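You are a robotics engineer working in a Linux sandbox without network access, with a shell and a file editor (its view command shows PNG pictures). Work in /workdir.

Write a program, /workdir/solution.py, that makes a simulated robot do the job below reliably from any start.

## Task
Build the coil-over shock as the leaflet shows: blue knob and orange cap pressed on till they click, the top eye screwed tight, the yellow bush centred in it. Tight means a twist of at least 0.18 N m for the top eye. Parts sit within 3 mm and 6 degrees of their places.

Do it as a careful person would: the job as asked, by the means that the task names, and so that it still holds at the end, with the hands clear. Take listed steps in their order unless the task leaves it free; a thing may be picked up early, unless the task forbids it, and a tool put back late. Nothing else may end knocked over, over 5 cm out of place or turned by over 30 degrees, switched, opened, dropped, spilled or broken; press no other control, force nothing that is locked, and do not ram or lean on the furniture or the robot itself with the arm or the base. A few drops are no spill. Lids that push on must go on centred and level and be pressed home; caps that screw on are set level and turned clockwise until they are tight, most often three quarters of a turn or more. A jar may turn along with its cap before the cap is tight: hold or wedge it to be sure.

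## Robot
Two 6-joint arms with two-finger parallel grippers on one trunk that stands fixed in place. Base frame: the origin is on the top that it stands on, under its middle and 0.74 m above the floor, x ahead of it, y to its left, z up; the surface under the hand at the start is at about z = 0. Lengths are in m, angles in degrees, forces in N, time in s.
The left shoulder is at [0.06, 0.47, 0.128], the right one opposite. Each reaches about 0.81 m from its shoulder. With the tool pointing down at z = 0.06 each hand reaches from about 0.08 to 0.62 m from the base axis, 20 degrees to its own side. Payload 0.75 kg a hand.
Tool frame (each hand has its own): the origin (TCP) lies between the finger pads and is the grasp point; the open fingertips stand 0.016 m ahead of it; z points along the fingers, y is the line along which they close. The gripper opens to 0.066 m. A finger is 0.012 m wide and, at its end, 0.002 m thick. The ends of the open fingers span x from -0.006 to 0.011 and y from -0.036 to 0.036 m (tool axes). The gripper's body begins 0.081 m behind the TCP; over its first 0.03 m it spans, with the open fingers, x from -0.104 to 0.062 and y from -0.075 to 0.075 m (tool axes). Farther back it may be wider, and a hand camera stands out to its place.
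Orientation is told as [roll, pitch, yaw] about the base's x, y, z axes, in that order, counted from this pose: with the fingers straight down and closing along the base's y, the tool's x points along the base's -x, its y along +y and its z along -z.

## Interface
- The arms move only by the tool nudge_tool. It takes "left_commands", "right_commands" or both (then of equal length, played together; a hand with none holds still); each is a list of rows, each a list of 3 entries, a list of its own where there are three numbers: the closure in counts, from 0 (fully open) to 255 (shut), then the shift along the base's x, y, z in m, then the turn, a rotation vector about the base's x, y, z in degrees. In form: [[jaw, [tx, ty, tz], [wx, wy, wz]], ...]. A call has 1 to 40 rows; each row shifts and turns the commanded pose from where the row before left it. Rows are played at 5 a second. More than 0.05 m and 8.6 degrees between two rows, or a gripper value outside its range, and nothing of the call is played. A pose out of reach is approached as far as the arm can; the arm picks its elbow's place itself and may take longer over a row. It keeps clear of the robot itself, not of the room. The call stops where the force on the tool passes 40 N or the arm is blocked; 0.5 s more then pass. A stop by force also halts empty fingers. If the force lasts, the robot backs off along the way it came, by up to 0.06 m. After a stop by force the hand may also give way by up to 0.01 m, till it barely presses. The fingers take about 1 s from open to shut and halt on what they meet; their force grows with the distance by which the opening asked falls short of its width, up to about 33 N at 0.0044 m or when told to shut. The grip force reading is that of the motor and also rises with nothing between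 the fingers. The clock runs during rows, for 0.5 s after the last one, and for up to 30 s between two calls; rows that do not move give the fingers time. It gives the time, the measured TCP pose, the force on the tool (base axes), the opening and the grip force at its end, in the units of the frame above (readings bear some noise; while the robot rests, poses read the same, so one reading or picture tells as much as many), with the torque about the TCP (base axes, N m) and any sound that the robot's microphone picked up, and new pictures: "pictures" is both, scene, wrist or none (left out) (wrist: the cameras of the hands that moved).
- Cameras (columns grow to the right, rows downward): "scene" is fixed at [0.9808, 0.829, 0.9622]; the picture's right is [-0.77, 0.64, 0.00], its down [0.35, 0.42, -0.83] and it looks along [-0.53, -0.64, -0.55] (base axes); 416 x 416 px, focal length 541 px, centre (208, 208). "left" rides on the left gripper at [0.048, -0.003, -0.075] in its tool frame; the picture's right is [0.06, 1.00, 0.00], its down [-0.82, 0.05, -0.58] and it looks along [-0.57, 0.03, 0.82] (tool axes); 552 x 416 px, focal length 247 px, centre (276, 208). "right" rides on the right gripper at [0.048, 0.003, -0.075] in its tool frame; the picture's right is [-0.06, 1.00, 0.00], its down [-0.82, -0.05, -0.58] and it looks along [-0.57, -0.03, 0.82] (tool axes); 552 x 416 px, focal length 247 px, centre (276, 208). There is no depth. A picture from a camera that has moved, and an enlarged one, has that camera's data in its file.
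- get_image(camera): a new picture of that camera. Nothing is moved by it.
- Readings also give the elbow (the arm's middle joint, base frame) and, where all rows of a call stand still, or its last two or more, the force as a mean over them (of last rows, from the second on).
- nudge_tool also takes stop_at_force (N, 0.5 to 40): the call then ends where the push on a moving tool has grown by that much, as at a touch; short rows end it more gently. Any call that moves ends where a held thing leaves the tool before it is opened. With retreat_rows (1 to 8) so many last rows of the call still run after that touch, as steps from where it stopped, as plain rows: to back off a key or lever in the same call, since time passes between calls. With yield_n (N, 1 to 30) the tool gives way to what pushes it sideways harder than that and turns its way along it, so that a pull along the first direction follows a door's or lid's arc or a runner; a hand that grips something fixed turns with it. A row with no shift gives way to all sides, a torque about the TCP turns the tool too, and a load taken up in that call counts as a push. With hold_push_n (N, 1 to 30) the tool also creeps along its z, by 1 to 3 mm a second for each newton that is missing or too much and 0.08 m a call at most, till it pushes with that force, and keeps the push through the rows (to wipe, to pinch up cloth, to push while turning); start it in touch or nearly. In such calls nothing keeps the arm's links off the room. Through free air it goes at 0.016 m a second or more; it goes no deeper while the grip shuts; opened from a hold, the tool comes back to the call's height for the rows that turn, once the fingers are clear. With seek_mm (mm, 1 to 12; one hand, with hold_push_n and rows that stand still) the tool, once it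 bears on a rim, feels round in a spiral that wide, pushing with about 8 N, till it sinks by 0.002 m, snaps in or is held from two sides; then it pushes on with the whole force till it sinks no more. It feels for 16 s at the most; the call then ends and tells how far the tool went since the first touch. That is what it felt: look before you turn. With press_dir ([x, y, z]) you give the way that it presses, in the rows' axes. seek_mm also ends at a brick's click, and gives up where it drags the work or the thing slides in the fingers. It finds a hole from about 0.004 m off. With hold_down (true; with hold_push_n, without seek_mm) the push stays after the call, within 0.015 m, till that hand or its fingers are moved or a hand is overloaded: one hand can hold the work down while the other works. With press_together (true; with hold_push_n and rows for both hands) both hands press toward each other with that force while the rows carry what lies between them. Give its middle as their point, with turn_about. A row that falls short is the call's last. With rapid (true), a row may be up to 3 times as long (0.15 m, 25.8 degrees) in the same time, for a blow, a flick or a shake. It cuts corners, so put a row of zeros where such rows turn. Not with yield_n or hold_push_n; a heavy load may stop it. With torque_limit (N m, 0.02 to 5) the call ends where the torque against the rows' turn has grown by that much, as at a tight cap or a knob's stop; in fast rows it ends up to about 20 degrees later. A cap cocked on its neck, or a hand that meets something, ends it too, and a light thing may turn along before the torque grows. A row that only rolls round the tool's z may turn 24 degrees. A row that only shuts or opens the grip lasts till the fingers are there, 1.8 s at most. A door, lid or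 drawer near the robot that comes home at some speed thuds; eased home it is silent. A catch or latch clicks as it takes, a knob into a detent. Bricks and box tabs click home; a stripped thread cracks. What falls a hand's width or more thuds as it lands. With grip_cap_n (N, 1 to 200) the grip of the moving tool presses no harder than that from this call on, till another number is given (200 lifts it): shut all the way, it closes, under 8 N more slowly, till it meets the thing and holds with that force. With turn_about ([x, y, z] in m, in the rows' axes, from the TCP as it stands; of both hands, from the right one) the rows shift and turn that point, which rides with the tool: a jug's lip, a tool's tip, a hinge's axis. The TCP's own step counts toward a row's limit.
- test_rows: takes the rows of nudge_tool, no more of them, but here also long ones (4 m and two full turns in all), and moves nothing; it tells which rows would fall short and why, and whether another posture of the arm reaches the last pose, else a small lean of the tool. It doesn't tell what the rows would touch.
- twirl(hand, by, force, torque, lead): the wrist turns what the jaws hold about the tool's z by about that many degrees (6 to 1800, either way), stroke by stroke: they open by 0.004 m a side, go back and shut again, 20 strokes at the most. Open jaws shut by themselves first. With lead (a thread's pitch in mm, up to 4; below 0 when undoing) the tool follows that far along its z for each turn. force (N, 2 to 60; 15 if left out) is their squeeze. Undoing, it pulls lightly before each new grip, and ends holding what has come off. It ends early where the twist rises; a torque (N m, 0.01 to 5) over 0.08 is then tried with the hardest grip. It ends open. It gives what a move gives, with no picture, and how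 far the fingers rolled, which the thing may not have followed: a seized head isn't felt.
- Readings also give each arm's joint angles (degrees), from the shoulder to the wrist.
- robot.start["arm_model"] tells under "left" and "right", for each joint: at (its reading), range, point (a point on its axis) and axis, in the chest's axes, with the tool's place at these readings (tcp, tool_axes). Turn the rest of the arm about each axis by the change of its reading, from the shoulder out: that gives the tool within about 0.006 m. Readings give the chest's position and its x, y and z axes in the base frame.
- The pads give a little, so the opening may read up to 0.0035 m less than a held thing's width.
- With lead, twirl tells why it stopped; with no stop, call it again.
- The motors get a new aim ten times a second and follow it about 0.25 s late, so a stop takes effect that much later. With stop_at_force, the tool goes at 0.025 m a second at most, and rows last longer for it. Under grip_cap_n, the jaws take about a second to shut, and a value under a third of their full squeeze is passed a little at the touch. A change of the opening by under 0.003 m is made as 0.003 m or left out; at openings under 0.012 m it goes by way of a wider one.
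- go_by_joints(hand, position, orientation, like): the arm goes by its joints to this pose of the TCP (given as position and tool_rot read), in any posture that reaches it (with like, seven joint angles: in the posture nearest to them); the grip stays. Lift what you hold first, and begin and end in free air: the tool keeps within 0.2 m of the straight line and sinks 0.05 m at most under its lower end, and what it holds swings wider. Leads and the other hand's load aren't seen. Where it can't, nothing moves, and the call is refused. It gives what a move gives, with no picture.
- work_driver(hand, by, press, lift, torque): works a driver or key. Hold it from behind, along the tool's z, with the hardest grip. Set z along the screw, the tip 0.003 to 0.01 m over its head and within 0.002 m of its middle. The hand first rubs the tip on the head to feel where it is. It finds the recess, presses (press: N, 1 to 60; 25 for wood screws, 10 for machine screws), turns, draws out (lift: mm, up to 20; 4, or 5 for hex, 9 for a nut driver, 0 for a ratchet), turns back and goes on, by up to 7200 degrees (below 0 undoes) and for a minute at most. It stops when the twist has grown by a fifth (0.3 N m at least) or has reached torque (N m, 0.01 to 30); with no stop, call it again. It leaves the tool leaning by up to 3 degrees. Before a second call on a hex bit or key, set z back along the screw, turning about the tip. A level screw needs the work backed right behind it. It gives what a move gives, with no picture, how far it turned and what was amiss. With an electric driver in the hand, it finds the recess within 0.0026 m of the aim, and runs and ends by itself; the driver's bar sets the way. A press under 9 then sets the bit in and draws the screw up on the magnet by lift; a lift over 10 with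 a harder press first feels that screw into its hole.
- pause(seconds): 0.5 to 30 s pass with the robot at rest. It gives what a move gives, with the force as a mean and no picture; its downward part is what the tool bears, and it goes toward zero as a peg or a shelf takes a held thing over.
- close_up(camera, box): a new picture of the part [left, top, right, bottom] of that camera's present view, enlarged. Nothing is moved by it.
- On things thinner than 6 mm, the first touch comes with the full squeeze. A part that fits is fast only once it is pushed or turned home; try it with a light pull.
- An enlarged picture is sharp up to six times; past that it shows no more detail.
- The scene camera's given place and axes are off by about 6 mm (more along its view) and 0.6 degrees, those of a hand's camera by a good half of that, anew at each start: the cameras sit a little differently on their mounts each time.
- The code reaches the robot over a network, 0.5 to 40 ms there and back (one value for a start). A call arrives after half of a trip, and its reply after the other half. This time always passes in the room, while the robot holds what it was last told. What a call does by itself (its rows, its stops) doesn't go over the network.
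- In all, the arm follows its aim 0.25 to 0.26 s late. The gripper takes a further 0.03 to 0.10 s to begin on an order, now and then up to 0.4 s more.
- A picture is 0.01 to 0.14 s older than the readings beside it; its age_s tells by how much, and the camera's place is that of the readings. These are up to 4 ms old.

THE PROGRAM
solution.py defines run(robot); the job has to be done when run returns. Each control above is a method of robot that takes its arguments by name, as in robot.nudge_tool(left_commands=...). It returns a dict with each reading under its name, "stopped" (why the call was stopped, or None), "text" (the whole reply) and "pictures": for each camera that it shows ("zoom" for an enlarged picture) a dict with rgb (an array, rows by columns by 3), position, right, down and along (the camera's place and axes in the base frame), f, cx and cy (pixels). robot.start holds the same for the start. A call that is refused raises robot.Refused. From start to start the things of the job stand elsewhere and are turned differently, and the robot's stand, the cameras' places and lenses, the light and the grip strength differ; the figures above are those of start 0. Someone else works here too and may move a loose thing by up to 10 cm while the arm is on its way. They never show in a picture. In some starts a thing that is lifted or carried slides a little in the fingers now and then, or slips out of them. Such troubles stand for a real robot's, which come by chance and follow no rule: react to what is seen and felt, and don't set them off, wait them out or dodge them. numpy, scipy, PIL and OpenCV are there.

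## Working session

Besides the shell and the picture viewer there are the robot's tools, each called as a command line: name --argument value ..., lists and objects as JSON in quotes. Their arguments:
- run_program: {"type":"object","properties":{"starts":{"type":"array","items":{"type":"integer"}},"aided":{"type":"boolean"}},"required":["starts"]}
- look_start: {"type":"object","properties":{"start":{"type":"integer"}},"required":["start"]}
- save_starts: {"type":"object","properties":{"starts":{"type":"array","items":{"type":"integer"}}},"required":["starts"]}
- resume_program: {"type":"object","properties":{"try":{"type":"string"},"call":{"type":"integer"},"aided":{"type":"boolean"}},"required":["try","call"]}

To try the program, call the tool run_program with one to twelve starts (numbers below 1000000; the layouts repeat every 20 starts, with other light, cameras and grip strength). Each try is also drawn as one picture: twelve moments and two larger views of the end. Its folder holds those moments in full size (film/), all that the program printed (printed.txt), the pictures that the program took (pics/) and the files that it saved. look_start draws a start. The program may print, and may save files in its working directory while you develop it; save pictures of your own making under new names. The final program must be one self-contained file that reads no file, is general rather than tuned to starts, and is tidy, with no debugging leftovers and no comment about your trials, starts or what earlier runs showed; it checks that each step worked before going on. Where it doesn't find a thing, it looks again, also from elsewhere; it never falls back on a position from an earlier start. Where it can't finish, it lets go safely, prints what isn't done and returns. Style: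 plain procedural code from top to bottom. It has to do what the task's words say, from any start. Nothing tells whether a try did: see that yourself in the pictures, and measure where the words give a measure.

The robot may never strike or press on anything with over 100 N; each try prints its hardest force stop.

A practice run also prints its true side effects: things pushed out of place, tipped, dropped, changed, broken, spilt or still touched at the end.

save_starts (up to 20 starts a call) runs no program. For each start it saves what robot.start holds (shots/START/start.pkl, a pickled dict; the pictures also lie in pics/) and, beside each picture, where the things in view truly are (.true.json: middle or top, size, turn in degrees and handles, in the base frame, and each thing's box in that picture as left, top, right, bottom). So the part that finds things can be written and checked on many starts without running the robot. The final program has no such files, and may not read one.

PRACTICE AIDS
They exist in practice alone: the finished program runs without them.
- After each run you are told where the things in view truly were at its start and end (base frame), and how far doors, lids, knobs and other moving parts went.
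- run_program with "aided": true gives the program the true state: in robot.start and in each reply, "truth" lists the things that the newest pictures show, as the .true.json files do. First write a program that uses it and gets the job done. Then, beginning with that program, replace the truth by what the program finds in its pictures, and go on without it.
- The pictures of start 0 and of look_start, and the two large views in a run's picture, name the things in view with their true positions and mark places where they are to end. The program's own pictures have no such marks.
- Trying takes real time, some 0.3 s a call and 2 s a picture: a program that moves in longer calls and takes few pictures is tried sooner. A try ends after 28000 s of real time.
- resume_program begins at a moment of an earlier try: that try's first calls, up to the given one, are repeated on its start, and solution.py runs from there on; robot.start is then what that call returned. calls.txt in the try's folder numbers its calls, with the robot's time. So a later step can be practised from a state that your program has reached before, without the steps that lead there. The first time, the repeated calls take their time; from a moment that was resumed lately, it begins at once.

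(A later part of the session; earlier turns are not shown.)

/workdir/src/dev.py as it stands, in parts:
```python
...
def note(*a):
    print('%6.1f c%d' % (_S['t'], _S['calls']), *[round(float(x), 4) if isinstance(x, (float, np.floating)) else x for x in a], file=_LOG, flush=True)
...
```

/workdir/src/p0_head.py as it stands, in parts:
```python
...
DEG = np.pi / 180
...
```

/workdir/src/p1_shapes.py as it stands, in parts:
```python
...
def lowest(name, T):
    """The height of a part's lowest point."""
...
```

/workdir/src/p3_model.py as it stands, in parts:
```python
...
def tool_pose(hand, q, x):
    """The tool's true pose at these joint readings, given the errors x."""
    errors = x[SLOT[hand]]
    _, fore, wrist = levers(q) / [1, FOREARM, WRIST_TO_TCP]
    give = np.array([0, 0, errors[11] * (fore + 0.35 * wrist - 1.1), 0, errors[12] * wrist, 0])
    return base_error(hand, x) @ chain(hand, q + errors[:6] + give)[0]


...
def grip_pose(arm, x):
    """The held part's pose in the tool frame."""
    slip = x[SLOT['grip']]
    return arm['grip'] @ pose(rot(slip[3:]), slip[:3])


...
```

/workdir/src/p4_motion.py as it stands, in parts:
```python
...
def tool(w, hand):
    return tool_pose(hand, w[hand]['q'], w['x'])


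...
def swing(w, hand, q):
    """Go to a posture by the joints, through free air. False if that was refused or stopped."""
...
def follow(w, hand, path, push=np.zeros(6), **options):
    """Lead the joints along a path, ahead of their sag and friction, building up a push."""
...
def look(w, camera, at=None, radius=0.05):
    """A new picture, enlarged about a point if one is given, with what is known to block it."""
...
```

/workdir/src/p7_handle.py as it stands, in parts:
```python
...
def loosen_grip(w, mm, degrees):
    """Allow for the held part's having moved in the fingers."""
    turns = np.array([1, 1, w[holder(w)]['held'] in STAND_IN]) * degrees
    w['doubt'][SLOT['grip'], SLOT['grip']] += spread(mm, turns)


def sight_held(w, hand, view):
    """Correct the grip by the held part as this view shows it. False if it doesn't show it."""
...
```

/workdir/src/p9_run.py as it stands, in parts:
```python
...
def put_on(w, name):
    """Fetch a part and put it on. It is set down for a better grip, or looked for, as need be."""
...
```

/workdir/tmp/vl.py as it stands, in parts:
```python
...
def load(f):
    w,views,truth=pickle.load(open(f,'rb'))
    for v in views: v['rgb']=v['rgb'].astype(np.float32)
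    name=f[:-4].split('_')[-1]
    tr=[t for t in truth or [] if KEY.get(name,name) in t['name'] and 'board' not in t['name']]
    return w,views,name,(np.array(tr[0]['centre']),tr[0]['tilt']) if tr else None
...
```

resume_program --try "046_start94" --call 46

```text
start 94: the program ran to its end; ended at 185 s after 72 calls; force stops 0; side effects: co knob is still touched; picture: runs/048_start94/film.png
truly, at the start (base frame, m): preload ring middle [0.319, -0.246, 0.006], turned 81.0 degrees; thrust seat middle [0.018, 0.132, 0.027], turned 97.0 degrees; helper spring middle [0.17, -0.237, 0.014], turned 95.0 degrees; spring coupler middle [0.24, 0.246, 0.009], turned 111.0 degrees; travel packer middle [0.093, 0.141, 0.025], turned 97.0 degrees; bump cone middle [0.181, -0.41, 0.015], turned 109.0 degrees; main spring middle [0.023, -0.204, 0.051], turned 66.0 degrees; top perch middle [0.14, -0.328, 0.007], turned 57.0 degrees; eye bush middle [0.07, 0.239, 0.032], turned 97.0 degrees; body cap middle [0.28, 0.097, 0.006], turned 66.0 degrees; top eye middle [-0.01, 0.229, 0.046], turned 97.0 degrees; adjuster knob middle [0.229, -0.203, 0.008], turned 113.0 degrees; spring board middle [0.041, 0.185, 0.014], turned 97.0 degrees
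truly, at the end (base frame, m): preload ring middle [0.319, -0.246, 0.006], turned 81.0 degrees; thrust seat middle [0.018, 0.132, 0.027], turned 97.0 degrees; helper spring middle [0.17, -0.237, 0.014], turned 95.0 degrees; spring coupler middle [0.24, 0.246, 0.009], turned 111.0 degrees; travel packer middle [0.093, 0.141, 0.025], turned 97.0 degrees; bump cone middle [0.181, -0.41, 0.015], turned 109.0 degrees; main spring middle [0.023, -0.204, 0.051], turned 66.0 degrees; top perch middle [0.14, -0.328, 0.007], turned 57.0 degrees; body cap middle [0.28, 0.097, 0.006], turned 66.0 degrees; top eye middle [-0.01, 0.229, 0.046], turned 97.0 degrees; adjuster knob middle [0.277, -0.06, 0.012], turned 112.0 degrees; spring board middle [0.041, 0.185, 0.014], turned 97.0 degrees
```

```bash
cd /workdir; sed 's/  */ /g' runs/048_start94/log.txt | cut -c1-130
```

```text
 78.4 c49 start 44 path [39. 41. 43. 44. 44. 44.] sag -17.3912
 79.7 c50 swing True 36.4981
 79.7 c51 see#49 left held knob OK sc0.76 rk1.46 su0.5 n115 [-0.04 -0.49 -0.73 -0.27 0.15 -0.01]
 87.6 c55 start 38 path [36. 37. 38. 38. 39. 38.] sag -17.3105
 88.8 c56 swing True 30.0401
 88.8 c57 see#50 left held knob OK sc0.78 rk1.47 su0.2 n119 [ 0.49 0.02 -0.15 -0.16 -0.18 0. ]
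 96.8 c61 start 32 path [30. 31. 32. 33. 33. 32.] sag -17.2598
 98.0 c62 swing True 24.3371
 98.0 c63 see#51 left held knob OK sc0.78 rk1.48 su0.2 n115 [-0.42 -0. 0.2 -0.08 0.01 0. ]
 105.9 c67 start 26 path [23. 24. 26. 26. 26. 26.] sag -17.2673
 107.2 c68 swing True 18.1129
 107.2 c69 see#52 left held knob OK sc0.79 rk1.49 su0.0 n115 [-0.09 -0.22 0.06 0.03 -0.02 -0. ]
 115.1 c73 start 20 path [19. 20. 20. 21. 20. 20.] sag -17.216
 116.4 c74 swing True 12.3748
 116.4 c75 see#53 left held knob OK sc0.80 rk1.50 su0.0 n115 [-0.06 0.09 -0.01 -0.09 0.21 0.01]
 124.3 c79 start 14 path [10. 12. 13. 14. 14. 14.] sag -17.1007
 125.6 c80 swing True 6.0307
 125.6 c81 see#54 left held knob OK sc0.83 rk1.52 su0.5 n116 [ 0.32 0.74 -0.13 0.15 -0.12 -0.01]
 133.5 c85 start 44 path [58. 59. 58. 55. 51. 44.] sag -25.2439
 135.5 c86 swing True 32.8717
 135.5 c87 see#55 left held knob OK sc0.77 rk1.47 su0.2 n116 [ 0.14 -0.46 -0.12 0.14 -0.06 0. ]
 143.4 c91 start 38 path [40. 42. 44. 44. 42. 38.] sag -25.1418
 145.3 c92 swing True 26.6724
 145.3 c93 see#56 left held knob OK sc0.77 rk1.47 su0.0 n116 [-0.12 -0.16 -0.1 -0.1 0.12 -0. ]
 153.3 c97 start 32 path [40. 41. 42. 40. 37. 32.] sag -25.2256
 155.3 c98 swing True 20.4458
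 155.3 c99 see#57 left held knob OK sc0.79 rk1.50 su0.0 n115 [-0.15 -0.06 -0.02 -0.02 -0.11 0. ]
 163.2 c103 start 26 path [22. 26. 29. 30. 29. 26.] sag -25.1266
 165.1 c104 swing True 14.4726
 165.1 c105 see#58 left held knob OK sc0.80 rk1.50 su0.1 n117 [ 0.25 0.01 -0.24 -0. 0.01 0. ]
 173.4 c109 start 20 path [21. 23. 25. 25. 23. 20.] sag -25.0974
 175.3 c110 swing True 8.6028
 175.3 c111 see#59 left held knob OK sc0.81 rk1.50 su0.2 n116 [-0.21 0.19 0.39 0.08 0.11 0. ]
 183.3 c115 start 14 path [26. 26. 25. 23. 19. 14.] sag -25.1662
 185.2 c116 swing True 2.5955
 185.2 c117 see#60 left held knob OK sc0.81 rk1.51 su0.0 n116 [ 0.07 0.06 0.15 0.17 -0.11 -0.01]
```

```bash
cd /workdir; rm resume.txt; cat > tmp/m94.py <<'EOF'
import sys
G=put_on.__globals__; old=G['swing']
class Done(Exception): pass
def swing2(w,hand,q):
    q0=w[hand]['q'].copy(); note('SWING',hand,(q0/DEG).round(1).tolist(),(q/DEG).round(1).tolist()); ok=old(w,hand,q)
    if not ok and w[hand]['held']:
        look(w,'scene',tool(w,hand)[:3,3],0.25); look(w,hand); raise Done
    return ok
G['swing']=swing2
try: put_on(w,'knob')
except Done: pass
EOF
echo /workdir/tmp/m94.py > mode.txt
```

```text
(no output)
```

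resume_program --try "045_start94" --call 1

```text
start 94: the program ran to its end; ended at 80 s after 53 calls; force stops 1, the hardest at 40 N; side effects: co knob is still touched; picture: runs/049_start94/film.png
truly, at the start (base frame, m): preload ring middle [0.319, -0.246, 0.006], turned 81.0 degrees; thrust seat middle [0.018, 0.132, 0.027], turned 97.0 degrees; helper spring middle [0.17, -0.237, 0.014], turned 95.0 degrees; spring coupler middle [0.24, 0.246, 0.009], turned 111.0 degrees; travel packer middle [0.093, 0.141, 0.025], turned 97.0 degrees; bump cone middle [0.181, -0.41, 0.015], turned 109.0 degrees; main spring middle [0.023, -0.204, 0.051], turned 66.0 degrees; top perch middle [0.14, -0.328, 0.007], turned 57.0 degrees; eye bush middle [0.07, 0.239, 0.032], turned 97.0 degrees; body cap middle [0.28, 0.097, 0.006], turned 66.0 degrees; top eye middle [-0.01, 0.229, 0.046], turned 97.0 degrees; adjuster knob middle [0.229, -0.203, 0.008], turned 113.0 degrees; spring board middle [0.041, 0.185, 0.014], turned 97.0 degrees
truly, at the end (base frame, m): preload ring middle [0.319, -0.246, 0.006], turned 81.0 degrees; thrust seat middle [0.018, 0.132, 0.027], turned 97.0 degrees; helper spring middle [0.17, -0.237, 0.014], turned 95.0 degrees; spring coupler middle [0.24, 0.246, 0.009], turned 111.0 degrees; travel packer middle [0.093, 0.141, 0.025], turned 97.0 degrees; bump cone middle [0.181, -0.41, 0.015], turned 109.0 degrees; main spring middle [0.023, -0.204, 0.051], turned 66.0 degrees; top perch middle [0.14, -0.328, 0.007], turned 57.0 degrees; eye bush middle [0.07, 0.239, 0.032], turned 97.0 degrees; body cap middle [0.28, 0.097, 0.006], turned 66.0 degrees; adjuster knob middle [0.238, -0.167, 0.033], turned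 109.0 degrees; spring board middle [0.041, 0.185, 0.014], turned 97.0 degrees; leaflet middle [-0.203, -0.105, 0.133], turned 93.0 degrees
```

```bash
cd /workdir; rm mode.txt; grep -E "SWING|REPLY|route" runs/049_start94/log.txt | sed 's/  */ /g' | cut -c1-170 | tail -n 6; ls runs/049_start94/pics | tail -n 4
```

```text
 61.1 c34 route 0 [12, 20, 30] 2
 61.1 c34 SWING left [-0.0, -19.8, 92.7, 0.1, 107.4, 0.2] [-36.6, 16.9, 66.4, -5.0, 82.5, 10.4]
 62.6 c35 SWING left [-36.3, 15.8, 66.9, -4.9, 83.0, 10.2] [-73.1, 53.7, 40.2, -10.0, 57.6, 20.6]
 77.4 c50 route 300 [15, 30, 200] 3
 77.4 c50 SWING left [-73.5, 65.4, 19.1, -9.1, 66.9, 19.0] [-66.5, 23.9, 38.9, -10.4, 90.1, 19.4]
 79.7 c51 REPLY go_by_joints stopped (left hand): the force on the tool passed its limit at 40 N (the readings are from after the stop); the commanded pose is now the mea
061_zoom.json
061_zoom.png
062_left.json
062_left.png
```

```bash
cd /workdir; grep -E "^c(48|49|51) " runs/049_start94/raw.txt | sed 's/right_[a-z_ ]*: [^|]*|//g' | cut -c1-360; python3 - <<'EOF'
import cv2,glob
f=sorted(glob.glob('/workdir/runs/049_start94/pics/*left.png'))[-2:]
z=cv2.imread('/workdir/runs/049_start94/pics/061_zoom.png')
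cv2.imwrite('/workdir/tmp/v.png',cv2.hconcat([cv2.imread(x)[::-1,::-1][:,100:450] for x in f]+[z]))
EOF
```

```text
c48 nudge_tool time_s: 75.4 | left_position: [0.2289, -0.2015, 0.0248] | left_tool_rot: [0.2, -30.2, -90.5] | left_ft_force: [-3.7, 12.9, 1.0] | left_mean force: [-3.05, 10.89, 1.28] | left_ft_torque: [-0.21, -0.02, 0.04] | left_width: 0.023 | left_gripper_force: 32.8 | left_joint angles: [73.5, 64.0, 0.0, 27.6, 9.6, 59.7, -19.8] | left_elbow: [0.144, 0.1862
c49 nudge_tool time_s: 77.4 | left_position: [0.2289, -0.2014, 0.0538] | left_tool_rot: [0.3, -30.0, -91.0] | left_ft_force: [-4.2, 12.1, 0.2] | left_ft_torque: [-0.23, -0.08, 0.03] | left_width: 0.023 | left_gripper_force: 33.0 | left_joint angles: [73.5, 65.5, 0.0, 19.1, 9.1, 66.9, -19.0] | left_elbow: [0.1452, 0.185, 0.1981] |         left joints allow a 
c51 go_by_joints time_s: 79.7 | left_position: [0.2387, -0.164, 0.0435] | left_tool_rot: [-2.9, -21.3, -89.1] | left_ft_force: [-4.4, 11.9, 0.4] | left_ft_torque: [0.27, 0.08, -0.04] | left_width: 0.023 | left_gripper_force: 32.7 | left_joint angles: [71.5, 61.6, 0.0, 26.3, 9.5, 72.8, -19.5] | left_elbow: [0.1527, 0.1931, 0.218] |         chest position: [0.
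```

View /workdir/tmp/v.png

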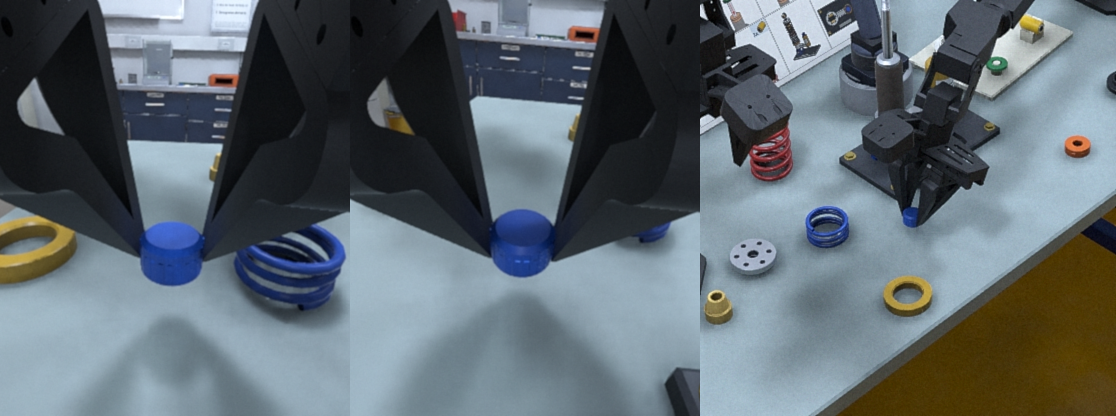

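```bash
cd /workdir; cat > tmp/r94.py <<'EOF'
q0=np.array([-73.5, 65.4, 19.1, -9.1, 66.9, 19.0])*DEG; q1=np.array([-66.5, 23.9, 38.9, -10.4, 90.1, 19.4])*DEG
def foot(q): return lowest('knob',tool_pose('left',q,w['x'])@grip_pose(w['left'],w['x']))*1e3
for up in (10,6,4,2.5,1.2,0):
    d=np.array([0,-up,0,0,0,0])*DEG
    follow(w,'left',list(np.linspace(w['left']['q'],q0+d+[0,-0.1,0,0,0,0],16)[1:]))
    follow(w,'left',list(np.linspace(w['left']['q'],q0+d+[0,0.015,0,0,0,0],6)[1:])); follow(w,'left',list(np.linspace(w['left']['q'],q0+d,4)[1:]))
    S=w['left']['q'].copy()
    note('start',up,np.array([foot(q) for q in np.linspace(S,q1+d,8)]).round())
    ok=swing(w,'left',q1+d); note('swing',ok,foot(w['left']['q']),(w['left']['q']-S)/(q1+d-S))
    loosen_grip(w,1,2); sight_held(w,'left',look(w,'left'))
EOF
echo "/workdir/runs/046_start94/state_heldknob_45.pkl /workdir/tmp/r94.py" > resume.txt
```

```text
(no output)
```

resume_program --try "046_start94" --call 46

```text
start 94: the program ran to its end; ended at 122 s after 30 calls; force stops 0; side effects: co knob is still touched; picture: runs/050_start94/film.png
truly, at the start (base frame, m): preload ring middle [0.319, -0.246, 0.006], turned 81.0 degrees; thrust seat middle [0.018, 0.132, 0.027], turned 97.0 degrees; helper spring middle [0.17, -0.237, 0.014], turned 95.0 degrees; spring coupler middle [0.24, 0.246, 0.009], turned 111.0 degrees; travel packer middle [0.093, 0.141, 0.025], turned 97.0 degrees; bump cone middle [0.181, -0.41, 0.015], turned 109.0 degrees; main spring middle [0.023, -0.204, 0.051], turned 66.0 degrees; top perch middle [0.14, -0.328, 0.007], turned 57.0 degrees; eye bush middle [0.07, 0.239, 0.032], turned 97.0 degrees; body cap middle [0.28, 0.097, 0.006], turned 66.0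 degrees; top eye middle [-0.01, 0.229, 0.046], turned 97.0 degrees; adjuster knob middle [0.229, -0.203, 0.008], turned 113.0 degrees; spring board middle [0.041, 0.185, 0.014], turned 97.0 degrees
truly, at the end (base frame, m): preload ring middle [0.319, -0.246, 0.006], turned 81.0 degrees; thrust seat middle [0.018, 0.132, 0.027], turned 97.0 degrees; helper spring middle [0.17, -0.237, 0.014], turned 95.0 degrees; spring coupler middle [0.24, 0.246, 0.009], turned 111.0 degrees; travel packer middle [0.093, 0.141, 0.025], turned 97.0 degrees; bump cone middle [0.181, -0.41, 0.015], turned 109.0 degrees; main spring middle [0.023, -0.204, 0.051], turned 66.0 degrees; top perch middle [0.14, -0.328, 0.007], turned 57.0 degrees; eye bush middle [0.07, 0.239, 0.032], turned 97.0 degrees; body cap middle [0.28, 0.097, 0.006], turned 66.0 degrees; top eye middle [-0.01, 0.229, 0.046], turned 97.0 degrees; adjuster knob middle [0.239, -0.04, 0.312], turned 114.0 degrees; spring board middle [0.041, 0.185, 0.014], turned 97.0 degrees
```

```bash
cd /workdir; sed 's/  */ /g' runs/050_start94/log.txt | cut -c1-150
```

```text
 77.7 c48 start 10 [138. 183. 227. 268. 306. 341. 373. 401.]
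 79.2 c49 swing True 395.1376 [0.97 0.97 0.97 1. 0.99 1.11]
 79.2 c50 see#49 left held knob OK sc0.76 rk1.42 su0.4 n118 [ 0.31 -0.36 -0.16 -0.98 -0.2 -0.03]
 86.2 c53 start 6 [ 93. 139. 183. 225. 264. 302. 336. 367.]
 87.7 c54 swing True 359.7196 [0.99 0.97 0.96 0.93 0.99 0.65]
 87.7 c55 see#50 left held knob OK sc0.77 rk1.46 su0.2 n117 [-0.36 -0.06 -0.32 -0.29 0.05 -0.01]
 94.8 c58 start 4 [ 74. 119. 163. 206. 246. 283. 317. 349.]
 96.3 c59 swing True 341.1708 [0.98 0.98 1.01 0.94 0.96 1.33]
 96.3 c60 see#51 left held knob OK sc0.79 rk1.49 su0.2 n117 [ 0.15 0.38 -0.14 -0.03 0.08 -0.01]
 103.3 c63 start 2.5 [ 69. 113. 156. 196. 235. 271. 305. 335.]
 104.8 c64 swing True 327.2441 [0.97 0.96 0.96 0.92 1. 0.73]
 104.8 c65 see#52 left held knob OK sc0.78 rk1.44 su0.7 n117 [ 0.32 -0.12 0.76 -0.56 -0.04 -0. ]
 111.8 c68 start 1.2 [ 42. 88. 132. 175. 216. 255. 291. 324.]
 113.3 c69 swing True 316.046 [0.99 0.96 0.94 0.93 1. 0.99]
 113.3 c70 see#53 left held knob OK sc0.78 rk1.47 su1.8 n117 [-0.45 -0.51 -1.19 1.23 0.13 -0. ]
 120.3 c73 start 0 [ 21. 68. 114. 158. 200. 240. 278. 312.]
 121.8 c74 swing True 302.8321 [0.99 0.97 0.98 1. 1. 1.47]
 121.8 c75 see#54 left held knob OK sc0.77 rk1.46 su0.0 n115 [ 0.01 0.06 0.04 0.26 0.11 -0. ]
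```

```bash
cd /workdir; grep -E "^c(49|51) " runs/049_start94/raw.txt | sed 's/right_[a-z_ ]*: [^|]*|//g; s/left_[a-z_ ]*: [^|]*|//g' | cut -c1-900; echo; grep -h "joints allow" runs/050_start94/raw.txt | sed 's/.*left_joint angles: \([^|]*\)|.*\(left joints allow[^|]*\).*/\1 \2/' | cut -c1-220 | head -8; python3 - <<'EOF'
import pickle
d=pickle.load(open('/workdir/shots/14/start.pkl','rb'))
for j in d['arm_model']['left']['joints'] if 'joints' in d['arm_model']['left'] else [d['arm_model']['left']]: print({k:v for k,v in j.items() if k in('at','range')} or str(j)[:600])
EOF
```

```text
c49 nudge_tool time_s: 77.4 |                 left joints allow a turn about the tool's z of: [150.0, -190.0] | chest position: [0.0, 0.0, 0.1279] | chest axes: [[1.0, 0.0, 0.0], [0.0, 1.0, 0.0], [0.0, 0.0, 1.0]]
c51 go_by_joints time_s: 79.7 |                 chest position: [0.0, 0.0001, 0.1279] | chest axes: [[1.0, 0.0001, 0.0], [-0.0001, 1.0, 0.0], [0.0, 0.0, 1.0]] | stops so far: 1, the hardest at 40 N | stopped (left hand): the force on the tool passed its limit at 40 N (the readings are from after the stop); the commanded pose is now the measured one

[73.5, 50.3, 0.0, 17.8, 9.2, 67.6, -19.2]  left joints allow a turn about the tool's z of: [150.0, -190.0] 
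[73.6, 58.8, 0.0, 15.4, 8.7, 68.6, -18.7]  left joints allow a turn about the tool's z of: [150.0, -190.0] 
[73.5, 58.3, 0.0, 14.5, 8.8, 69.3, -18.6]  left joints allow a turn about the tool's z of: [150.0, -190.0] 
[73.5, 54.2, 0.0, 17.4, 8.8, 67.1, -18.7]  left joints allow a turn about the tool's z of: [150.0, -190.0] 
[73.5, 61.3, 0.0, 17.8, 9.2, 67.5, -19.2]  left joints allow a turn about the tool's z of: [150.0, -190.0] 
[73.4, 59.4, 0.0, 19.8, 9.0, 66.6, -19.1]  left joints allow a turn about the tool's z of: [150.0, -190.0] 
[73.6, 58.4, 0.0, 13.5, 8.5, 69.3, -18.2]  left joints allow a turn about the tool's z of: [150.0, -190.0] 
[73.5, 63.0, 0.0, 18.4, 9.0, 67.1, -19.0]  left joints allow a turn about the tool's z of: [150.0, -190.0] 
{'at': [0.09, -19.05, 0.0, 89.77, -0.16, 109.64, -0.2], 'range': [[-175.0, 175.0], [-104.0, 70.0], [0.0, 0.0], [2.0, 178.0], [-175.0, 175.0], [-105.0, 126.0], [-175.0, 175.0]]}
```

```bash
cd /workdir; cat > tmp/r94.py <<'EOF'
qa=np.array([-73.5, 64.0, 27.6, -9.6, 59.7, 19.8])*DEG; q0=np.array([-73.5, 65.4, 19.1, -9.1, 66.9, 19.0])*DEG; q1=np.array([-66.5, 23.9, 38.9, -10.4, 90.1, 19.4])*DEG
def foot(q): return lowest('knob',tool_pose('left',q,w['x'])@grip_pose(w['left'],w['x']))*1e3
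bias=w['left']['bias'].copy(); note(bias/DEG,w['left']['command']/DEG,w['left']['q']/DEG)
ok=swing(w,'left',q1); note('direct',ok,w['left']['q']/DEG)
loosen_grip(w,1,2); sight_held(w,'left',look(w,'left'))
for up in (10,6,4,2,1):
    d=np.array([0,-up,0,0,0,0])*DEG
    swing(w,'left',q1+d); swing(w,'left',qa+d+[0,-0.05,0,0,0,0]); w['left']['bias']=bias.copy()
    follow(w,'left',list(np.linspace(w['left']['q'],qa+d,6)[1:]))
    follow(w,'left',list(np.linspace(w['left']['q'],q0+d,7)[1:]))
    S=w['left']['q'].copy()
    note('start',up,S/DEG,foot(S))
    ok=swing(w,'left',q1+d); note('swing',ok,foot(w['left']['q']),(w['left']['q']-S)/(q1+d-S))
    loosen_grip(w,1,2); sight_held(w,'left',look(w,'left'))
EOF
echo
```

```text
(no output)
```

resume_program --try "046_start94" --call 46

```text
start 94: the program ran to its end; ended at 112 s after 32 calls; force stops 7, the hardest at 56 N; side effects: co knob is still touched; picture: runs/051_start94/film.png
truly, at the start (base frame, m): preload ring middle [0.319, -0.246, 0.006], turned 81.0 degrees; thrust seat middle [0.018, 0.132, 0.027], turned 97.0 degrees; helper spring middle [0.17, -0.237, 0.014], turned 95.0 degrees; spring coupler middle [0.24, 0.246, 0.009], turned 111.0 degrees; travel packer middle [0.093, 0.141, 0.025], turned 97.0 degrees; bump cone middle [0.181, -0.41, 0.015], turned 109.0 degrees; main spring middle [0.023, -0.204, 0.051], turned 66.0 degrees; top perch middle [0.14, -0.328, 0.007], turned 57.0 degrees; eye bush middle [0.07, 0.239, 0.032], turned 97.0 degrees; body cap middle [0.28, 0.097, 0.006], turned 66.0 degrees; top eye middle [-0.01, 0.229, 0.046], turned 97.0 degrees; adjuster knob middle [0.229, -0.203, 0.008], turned 113.0 degrees; spring board middle [0.041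, 0.185, 0.014], turned 97.0 degrees
truly, at the end (base frame, m): preload ring middle [0.319, -0.246, 0.006], turned 81.0 degrees; helper spring middle [0.17, -0.237, 0.014], turned 95.0 degrees; spring coupler middle [0.24, 0.246, 0.009], turned 111.0 degrees; travel packer middle [0.093, 0.141, 0.025], turned 97.0 degrees; bump cone middle [0.181, -0.41, 0.015], turned 109.0 degrees; main spring middle [0.023, -0.204, 0.051], turned 66.0 degrees; top perch middle [0.14, -0.328, 0.007], turned 57.0 degrees; eye bush middle [0.07, 0.239, 0.032], turned 97.0 degrees; body cap middle [0.28, 0.097, 0.006], turned 66.0 degrees; top eye middle [-0.01, 0.229, 0.046], turned 97.0 degrees; adjuster knob middle [0.238, -0.164, 0.031], turned 107.0 degrees; spring board middle [0.041, 0.185, 0.014], turned 97.0 degrees; leaflet middle [-0.203, -0.105, 0.133], turned 93.0 degrees
```

```bash
cd /workdir; sed 's/  */ /g' runs/051_start94/log.txt | cut -c1-170
```

```text
 70.6 c45 [ 0.06 -0.58 0.8 0. -0.49 0. ] [-73.62 64.04 19.34 -8.65 66.33 18.29] [-73.57 64.38 20.41 -8.8 66.03 18.79]
 71.8 c46 REPLY go_by_joints stopped (left hand): the force on the tool passed its limit at 56 N (the readings are from after the stop); the commanded pose is now the mea
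 71.8 c46 direct False [-71.2 60.92 24.83 -9.3 75.3 18.79]
 71.8 c47 see#49 left held knob OK sc0.76 rk1.34 su9.3 n140 [ -0.18 -5.94 6.16 -16.33 1.24 1.12]
 73.4 c48 REPLY go_by_joints stopped (left hand): the force on the tool passed its limit at 40 N (the readings are from after the stop); the commanded pose is now the mea
 78.2 c51 start 10 [-73.53 56.54 17.17 -8.92 67.8 18.89] 147.9905
 79.5 c52 REPLY go_by_joints stopped (left hand): the force on the tool passed its limit at 40 N (the readings are from after the stop); the commanded pose is now the mea
 79.5 c52 swing False 174.4254 [0.5 0.24 0.51 0.54 0.5 0.39]
 79.5 c53 see#50 left held knob OK sc0.69 rk1.17 su2.0 n148 [-0.19 -0.14 5.69 -2.14 0.1 0.05]
 86.3 c57 start 6 [-73.52 59.82 20.36 -9.01 65.99 19.29] 94.6255
 87.5 c58 REPLY go_by_joints stopped (left hand): the force on the tool passed its limit at 40 N (the readings are from after the stop); the commanded pose is now the mea
 87.5 c58 swing False 90.5092 [0.33 0.1 0.32 0.28 0.37 0.06]
 87.5 c59 see#51 left held knob OK sc0.71 rk1.29 su1.0 n142 [ 0.06 0.54 -0.84 0.63 -0.12 -0.02]
 94.3 c63 start 4 [-73.51 61.98 20.52 -9. 66.14 19.09] 66.3798
 95.5 c64 REPLY go_by_joints stopped (left hand): the force on the tool passed its limit at 40 N (the readings are from after the stop); the commanded pose is now the mea
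 95.5 c64 swing False 92.373 [0.4 0.17 0.36 0.43 0.44 0.99]
 95.5 c65 see#52 left held knob OK sc0.72 rk1.32 su0.7 n144 [-0.16 -0.6 0.53 0.39 -0.19 -0.01]
 102.2 c69 start 2 [-73.49 64.04 18.31 -9.01 67.17 18.9 ] 55.7968
 103.5 c70 REPLY go_by_joints stopped (left hand): the force on the tool passed its limit at 40 N (the readings are from after the stop); the commanded pose is now the me
 103.5 c70 swing False 47.7064 [0.34 0.1 0.33 0.28 0.36 0.99]
 103.5 c71 see#53 left held knob OK sc0.77 rk1.41 su0.9 n131 [ 0.48 1.5 -3.67 0.51 0.22 -0.03]
 110.5 c75 start 1 [-73.49 65.68 16.72 -8.81 68.14 18.89] 41.4808
 111.7 c76 REPLY go_by_joints stopped (left hand): the force on the tool passed its limit at 55 N (the readings are from after the stop); the commanded pose is now the me
 111.7 c76 swing False 19.7339 [0.27 0.09 0.42 0.36 0.23 0.8 ]
 111.7 c77 see#54 left held knob OK sc0.78 rk1.43 su0.3 n132 [ 0.27 0.17 -0.55 0.12 0.03 -0.01]
```

```bash
cd /workdir && ls && cat resume.txt; ls src; wc -l src/*; diff -r src old/src_045 && echo same
```

```text
__pycache__
build.py
core.py
dv.py
exp.py
kin.py
old
pics
resume.txt
runs
shapes.py
shots
solution.py
src
start0
tmp
vis.py
/workdir/runs/046_start94/state_heldknob_45.pkl /workdir/tmp/r94.py
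dev.py
p0_head.py
p1_shapes.py
p2_vision.py
p3_model.py
p4_motion.py
p5_plan.py
p6_find.py
p7_handle.py
p8a_mount.py
p8b_eye.py
p9_run.py
    49 src/dev.py
   104 src/p0_head.py
   177 src/p1_shapes.py
   297 src/p2_vision.py
   143 src/p3_model.py
   198 src/p4_motion.py
   365 src/p5_plan.py
   373 src/p6_find.py
   145 src/p7_handle.py
   273 src/p8a_mount.py
   118 src/p8b_eye.py
   110 src/p9_run.py
  2352 total
same
```

```bash
cd /workdir && cat src/p5_plan.py
```

```text
# ---------------------------------------------------------------------------------------------
# Keeping clear: routes and grasps
# ---------------------------------------------------------------------------------------------

def skin(solids, step):
    """Points along the edges of convex solids."""
    lines = [line for solid in solids for line in solid['lines']]
    return np.vstack([np.linspace(a, b, int(norm(b - a) / step) + 2) for a, b in lines])


FINGER_SKIN = skin(FINGER_SOLIDS, 12 * MM)
PALM_SKIN = np.r_[
    grid([-24, 0, 24], np.linspace(-75, 75, 15), [-68, -111]),
    grid([45, 62], np.linspace(-30, 30, 6), [-81, -105, -130]),
    grid([-45, -65], np.linspace(-25, 25, 6), [-84, -110, -135]),
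    grid([-85, -104], np.linspace(-25, 25, 6), [-93, -115, -135])] * MM
IN_THE_WAY = 0.18
LEAFLET_FACE = np.array([0, 1, -0.6])
POLE = np.array([-0.12, 0, 1.0])
ARM_BASE = [(0.06, 0.106, 0.05), (0.06, 0.093, 0.088), (0.06, 0.078, 0.19),
            (-0.03, 0.07, 0.085), (-0.095, 0.075, 0.085)]


def facing(azimuth, tilt):
    """The tool's orientation with its fingers tilted from straight down towards an azimuth."""
    return rz(azimuth) @ ry(np.pi - tilt)


def surroundings(w, but=()):
    """What stands about: upright cylinders (x, y, radius, top), the jig, the board, and the
    leaflet, which leans back somewhere beyond all the parts and hands."""
    jig = jig_pose(w['x'])
    flask = apply(jig, RESERVOIR)
    posts = [[*jig[:2, 3], r, top] for r, top in ((0.03, 0.052), (0.021, 0.083),
                                                  (0.0165, 0.166), (0.013, BODY_TOP),
                                                  (0.006, ROD_TIP))]
    posts += [[*flask[:2], 0.018, 0.123], [*flask[:2], 0.004, STEM_TOP], [0, 0, 0.052, 0.06],
              [*(flask + jig[:3, 3])[:2] / 2, 0.025, 0.078]]
    posts += [[*bolt[:2], 0.008, 0.0135] for bolt in apply(jig, BOLTS)]
    posts += [[x, SHOULDER[hand][1], r, top] for hand in HANDS for x, r, top in ARM_BASE]
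    posts += [[*apply(w['board'], peg)[:2], PARTS[name]['peg'], 0.027]
              for name, peg in PEGS.items() if name not in but]
    for name, T in {**w['loose'], **w['mounted']}.items():
        if name not in but:
            ends = apply(T, np.outer([0.5, 0, 1], UP) * PARTS[name]['height'])
            radius, slant = PARTS[name]['radius'], np.sin(lean(T))
            posts += [[*end[:2], radius, ends[:, 2].max() + radius * slant]
                      for end in (ends if slant > 0.2 else ends[:1])]
    taken = [*w['loose'].values(), *(tool(w, hand) for hand in HANDS)]
    leaflet = max(w['leaflet'], *(apply(inv(jig), T[:3, 3]) @ LEAFLET_FACE + 0.05 for T in taken))
    return dict(posts=np.array(posts), jig=inv(jig), board=inv(w['board']), leaflet=leaflet)


def off_posts(around, points):
    x, y, radius, top = around['posts'].T
    return np.maximum(np.hypot(points[:, :1] - x, points[:, 1:2] - y) - radius,
                      points[:, 2:] - top).min(1)


def room_for(around, points, grazing=1):
    """How far each point is from its surroundings. Its height above the table, the board and the
    jig's plate counts so many times over."""
    local, scale = apply(around['jig'], points), [1, 1, grazing]
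    off_leaflet = 0.86 * (around['leaflet'] - local @ LEAFLET_FACE)
    return np.min([off_posts(around, points), points[:, 2] * grazing,
                   ((abs(local - PLATE_MIDDLE) - PLATE) * scale).max(1),
                   ((abs(apply(around['board'], points)) - BOARD) * scale).max(1),
                   np.maximum(off_leaflet, local[:, 2] - 0.275),
                   norm(np.cross(points, unit(POLE))) - 0.03], 0)


def clearance(w, around, hand, q, width, load=np.zeros((0, 3)), grazing=1):
    """How far the arm, and the points of a load given in its tool frame, are from all else."""
    T = tool_pose(hand, q, w['x'])
    finger = FINGER_SKIN + [0, width / 2, 0]
    _, _, elbow, wrist, _, _ = chain(hand, q)[1]
    links = np.r_[np.linspace(elbow, wrist, 8), np.linspace(wrist, apply(T, -0.12 * UP), 4)]
    return min(room_for(around, apply(T, np.r_[finger, finger * [1, -1, 1]]), grazing).min(),
               room_for(around, apply(T, np.r_[PALM_SKIN, load])).min(),
               room_for(around, links).min() - 0.04)


def was_refused(arm, q):
    return any(abs(q - refused).max() < 12 * DEG for refused in arm['refused'])


def load_points(name, grip):
    """The outline of a held part, in the tool frame."""
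    part = PARTS[name]
    rim = np.array([rz(a)[:, 0] for a in np.arange(16) * np.pi / 8]) * part['radius']
    levels = np.linspace(0, part['height'], 2 + int(part['height'] / 0.03))
    return apply(grip, np.vstack([rim + level * UP for level in levels]))


def waypoints(w, hand, ends, count):
    """Postures to go by: above both ends, and at random between them with any load upright."""
    found = []
    for q in ends:
        for _ in range(7):
            q = joints_for(w, hand, shifted(tool_pose(hand, q, w['x']), 0.04 * UP), q)
            found.append(q)
    for mix, scatter in RNG.random((count, 2)):
        q = [mix, 1 - mix] @ ends + scatter * RNG.normal(size=6) * [0.5, 0.6, 0.5, 0.3, 0.5, 0.5]
        if w[hand]['held']:
            T = tool_pose(hand, q, w['x'])
            righting = np.cross((T @ grip_pose(w[hand], w['x']))[:3, 2], UP)
            q = joints_for(w, hand, nudged(T, np.r_[0, 0, 0, righting]), q)
        found.append(q)
    return [q for q in found if within_limits(q) and abs(q[4]) > 8 * DEG]


def shortest_way(hand, stops, allowed):
    """The shortest series of stops from the first to the second by allowed postures, or None."""
    cost = norm((stops[:, None] - stops) * [1, 1, 1, 0.5, 0.5, 0.3]) + 0.15
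    checked = set()
    for _ in range(400):
        before, way = dijkstra(cost, indices=0, return_predecessors=True)[1], [1]
        if before[1] < 0:
            break
        while way[0]:
            way.insert(0, before[way[0]])
        for a, b in sorted(set(zip(way, way[1:])) - checked):
            if not all(map(allowed, RNG.permutation(between(hand, stops[a], stops[b], 0.02)))):
                cost[a, b] = cost[b, a] = np.inf
                break
            checked.add((a, b))
        else:
            return stops[way]
    return None


def route(w, hand, goal, margin=0.022):
    """Postures that lead to a goal clear of everything, or None. As far as it can be, a load is
    carried upright, low and over the middle of the table."""
    arm, around, ends = w[hand], surroundings(w), np.array([w[hand]['q'], goal])
    load = load_points(arm['held'], grip_pose(arm, w['x'])) if arm['held'] else PALM_SKIN[:0]
    tight = [clearance(w, around, hand, q, arm['width'], load) - 3 * MM for q in ends]
    if tight[1] < -3 * MM or was_refused(arm, goal):
        return None

    def exposure(q):
        if not arm['held']:
            return np.zeros(3)
        T = tool_pose(hand, q, w['x']) @ grip_pose(arm, w['x'])
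        return np.array([lean(T), abs(apply(around['jig'], T[:3, 3])[1]), T[2, 3]])

    def allowed(q):
        need = min(margin, *(tight + 0.015 * norm(ends - q)))
        return ((exposure(q) < limits).all()
                and (norm(q - ends[0]) < 0.4 or not was_refused(arm, q))
                and clearance(w, around, hand, q, arm['width'], load) > need)

    for count, *leeway in ((0, 12, 20, 30), (150, 12, 20, 30), (300, 15, 30, 200),
                           (300, 25, 60, 300), (300, 180, 300, 400)):
        limits = np.max([[0, 0.1, 0.12], *map(exposure, ends)], 0) + np.r_[DEG, MM, MM] * leeway
        stops = [*ends, *filter(allowed, waypoints(w, hand, ends, count))]
        way = shortest_way(hand, np.array(stops), allowed)
        if way is not None:
            note('route', count, leeway, len(way))
            return [q for a, b in zip(way, way[1:])
                    for q in np.linspace(a, b, int(abs(b - a).max() / (50 * DEG)) + 2)[1:]]
    return None


def go(w, hand, T):
    """Take the tool to a pose in free air. False if there is no way, or its load got lost."""
    goal = posture(hand, T, w['x'])
    for _ in range(4):
        path = None if goal is None or load_lost(w[hand]) else route(w, hand, goal)
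        note('travel', hand, T[:3, 3], 'NO WAY' if path is None else (len(path), goal / DEG))
        if path is None:
            break
        if all(swing(w, hand, q) for q in path):
            return True
    return False


def park(w, hand):
    T = pose(facing(0, 0), SHOULDER[hand] * [1, 1, 0] + [0.24, 0, 0.32])
    return norm(tool(w, hand)[:3, 3] - T[:3, 3]) < 0.03 or go(w, hand, T)


def travel(w, hand, T):
    """Go to a pose, with the other arm out of the way."""
    return park(w, HANDS[hand == 'left']) and go(w, hand, T)


def grasp_pose(foot, azimuth, tilt, low):
    """The tool's pose with the fingertips beside an upright part, so high above its foot."""
    R = facing(azimuth, tilt)
    contact = R @ [(5 + 5 * np.clip(tilt / (30 * DEG), -1, 1)) * MM, 0, 15 * MM]
    return pose(R, foot + [-contact[0], -contact[1], low - (FINGERTIP @ R[2]).min()])


def backed(T, distance, up=0.0):
    """A tool pose drawn back along the fingers, and raised."""
    return shifted(T, up * UP - distance * T[:3, 2])


def room_along(w, around, hand, poses, width):
    """The tool's clearance at each pose of a series, as far as the arm can follow them; and how
    awkward its posture gets."""
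    q = posture(hand, poses[0], w['x'])
    rooms, strain = [], 0
    for T in poses if q is not None else []:
        before, q = q, joints_for(w, hand, T, q)
        miss = gap(T, tool_pose(hand, q, w['x']))
        if (norm(miss[:3]) > MM or norm(miss[3:]) > 1.5 * DEG or abs(q - before).max() > 30 * DEG
                or not within_limits(q) or was_refused(w[hand], q)):
            break
        rooms.append(clearance(w, around, hand, q, width, grazing=25))
        strain = max(strain, abs(q[3]) + abs(q[5]) / 2 + 4 * max(0, 0.95 - q[2]))
    return np.r_[rooms, np.full(len(poses) - len(rooms), -1.0)], strain


def opening_for(name, tight=False):
    return min(OPEN, PARTS[name]['width'] + (0.011 if tight else 0.022))


def grasp_of(name, T, across, tilt, low):
    """The tool's pose that takes a part at T: the fingers close across it in about the given
    direction, tilted to its axis. The bush is taken by its rear end."""
    if T[2, 2] < -0.7:
        T, low = turned_over(name, T), min(low, 1.5 * MM)
    spin = heading(across @ T[:3, :3]) - np.pi / 2
    if name in ('eye', 'bush'):
        spin -= wrap(spin, np.pi / 2)
    return T @ grasp_pose(-12 * MM * (name == 'bush') * rz(spin)[:, 0], spin, tilt, low)


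def release_of(name, grip, spot, azimuth):
    """The tool's pose that has a held part on a spot of the table, as nearly upright as the hand's
    body allows. A part that wouldn't tip onto its foot from there is laid on its side."""
    part = PARTS[name]
    load = np.r_[load_points(name, grip), FINGERTIP + MM * UP]
    balance = np.arctan2(part['radius'], 0.55 * part['height']) - 12 * DEG
    for tilt in np.linspace(np.arctan2(-grip[0, 2], -grip[2, 2]), 0, 120):
        R = facing(azimuth, tilt)
        foot, slant = (load @ R[2]).min(), lean(pose(R) @ grip)
        settles = name in DISCS or not balance < slant < 89 * DEG
        if settles and (PALM_SKIN @ R[2]).min() > foot + 0.01:
            break
    return pose(R, spot - np.r_[(R @ middle_of(name, grip))[:2], foot])


def easiest(w, hand, name, grasps, opening):
    """Of several tool poses at a part, how easy the easiest is to come to and to leave, and that
    pose."""
    around, found = surroundings(w, [name]), []
    for grasp in grasps:
        if apply(grasp, np.r_[PALM_SKIN, FINGERTIP])[:, 2].min() > 0:
            poses = [backed(grasp, 0.04, 0.005), backed(grasp, 0.02), grasp, backed(grasp, 0, 0.03)]
            rooms, strain = room_along(w, around, hand, poses, opening)
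            if rooms.min() > 3 * MM:
                ease = min(rooms.min() / 0.012, 1) - 0.15 * strain - abs(grasp[2, 1])
                found.append((ease + RNG.normal() * 0.02, grasp))
    return max(found, key=lambda option: option[0], default=(-np.inf, None))


def plan_grasp(w, hand, name, T, tilt, tight=False):
    """The easiest way for a hand to take a part at T with its fingers tilted so, or None. In a
    tight spot the fingers open less, and an awkward way will do."""
    opening, spins = opening_for(name, tight), heading(T[2]) + np.arange(32) * np.pi / 16
    if name in ('eye', 'bush'):
        spins = np.array([90, 270] + [0, 180] * (name == 'eye')) * DEG
    for low in np.unique(np.maximum(PARTS[name]['low'], [-1, MM, 2.5 * MM])):
        grasps = [grasp_of(name, T, T[:3, :3] @ rz(spin)[:, 1], tilt, low) for spin in spins]
        ease, grasp = easiest(w, hand, name, grasps, opening)
        if ease > (-0.2 if tight else 0.15):
            return dict(hand=hand, across=grasp[:3, 1], tilt=tilt, low=low, opening=opening,
                        ease=ease, grip=inv(grasp) @ T)
    return None


def plan_fetch(w, name, T):
    """The grasp with which a part at T can be mounted; None if that is too hard."""
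    upright = lean(T) < 45 * DEG
    return plan_grasp(w, w[PARTS[name]['arm']], name, T, PARTS[name]['tilt']) if upright else None


def free_places(w, hand, name, start, grip):
    """Tool poses, the handiest first, in which a hand can set down a part that is now at start,
    such that it can be fetched well and is out of the way of the part whose turn it is. If it has
    to tip over, it gets more room, far from the table's edges."""
    release = release_of(name, grip, 0 * UP, 0)
    tipping = lean(release @ grip)
    spots = grid(np.arange(0.03, 0.32, 0.028), np.arange(-0.39, 0.4, 0.03), [0])
    room = room_for(surroundings(w, [name]), spots + MM * UP, 100) - PARTS[name]['radius']
    if name != w['to do'][0] in w['loose']:
        room = np.minimum(room, norm(spots - w['loose'][w['to do'][0]][:3, 3]) - IN_THE_WAY)
    awkward = sum(abs(norm(spots - SHOULDER[h]) - 0.38) for h in (hand, w[PARTS[name]['arm']]))
    awkward += 0.5 * norm(spots - start[:3, 3]) - 2 * np.minimum(room, 0.06)
    awkward += 2 * tipping * abs(spots[:, 0] - 0.17)
    order = np.argsort(awkward)
    for spot in spots[order[room[order] > 0.012 + 0.02 * tipping]][:40]:
        poses = [pose(rz(azimuth), spot) @ release for azimuth in np.arange(24) * np.pi / 12]
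        ease, T = easiest(w, hand, name, poses, opening_for(name))
        if ease < 0.4:
            continue
        if tipping > 85 * DEG and name not in DISCS:
            plans = (plan_grasp(w, other, name, T @ grip, tilt * DEG)
                     for other in HANDS for tilt in (58, -60))
        else:
            plans = [plan_fetch(w, name, pose(rz(heading((T @ grip)[:3, 0])), spot))]
        if any(plan and plan['ease'] > 0.55 for plan in plans):
            yield T


def plan_staging(w, name):
    """A grasp with which a part can be stood in a better place, the more upright the better."""
    start = w['loose'][name]
    tilts = (25, 10, 40, -2, -10, -18, -30, -40, 50, 58, -50, -60, 75, -75, 90, -90, 110, -110)
    options = [(T, tilt * DEG) for tilt in tilts
               for T in [start] + [turned_over(name, start)] * (name in REVERSIBLE)
               if T is start or abs(T[2, 2]) < 0.7]

    def left_leaning(option):
        grip = inv(grasp_of(name, option[0], option[0][:3, 1], option[1], MM)) @ option[0]
        return round(lean(release_of(name, grip, 0 * UP, 0) @ grip) / (8 * DEG))

    for tight in (False, True):
        for T, tilt in sorted(options, key=left_leaning):
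            for hand in sorted(HANDS, key=lambda hand: norm(T[:3, 3] - SHOULDER[hand])):
                plan = plan_grasp(w, hand, name, T, tilt, tight)
                if plan and next(free_places(w, hand, name, T, plan['grip']), None) is not None:
                    w['loose'][name] = T
                    return plan
    return None


def seat_of(w, name, level=None):
    """The pose of a part's foot at a level of its way home, which runs down this pose's z axis."""
    start = pose(place=apply(jig_pose(w['x']), RESERVOIR * (name == 'knob')))
    if name == 'bush':
        start = pose(w['mounted']['eye'][:3, :3] @ rz(w['side']) @ SIDEWAYS,
                     place_of(w, 'eye') + EYE_MIDDLE)
    return start @ pose(place=UP * (PARTS[name]['level'] if level is None else level))


def place_of(w, name, level=None):
    return seat_of(w, name, level)[:3, 3]


def tool_on(seat, hold, azimuth):
    """The tool's pose that puts a foot, which has the pose hold in the tool frame, on a seat."""
    return seat @ pose(rz(azimuth + np.pi / 2 - heading(hold[1, :3]))) @ inv(hold)


def plan_descent(w, hand, name, hold, top, end, width):
    """The cost and azimuth of the best way to lower a part from the top level towards the end,
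    and the level to which the hand gets; or None."""
    around = surroundings(w, [name] + ['eye'] * (name == 'bush'))
    levels = end + (top - end) * np.linspace(1, 0, 2 + int((top - end) / 0.012)) ** 1.5
    radial = heading(apply(inv(seat_of(w, name)), SHOULDER[hand])) + np.pi
    plans = []
    for azimuth in radial + np.arange(-180, 180, 10) * DEG:
        poses = [tool_on(seat_of(w, name, level), hold, azimuth) for level in levels]
        rooms, strain = room_along(w, around, hand, poses, width)
        count = np.argmin(np.r_[rooms, 0] > 4 * MM)
        if count:
            cost = (levels[count - 1] - end) / 0.02 + 0.3 * strain
            cost -= 50 * min(rooms[:count].min(), 0.008)
            cost += 0.1 * norm(gap(poses[0], tool(w, hand))[3:])
            plans.append((cost, azimuth, levels[count - 1]))
    return min(plans, default=None)
```

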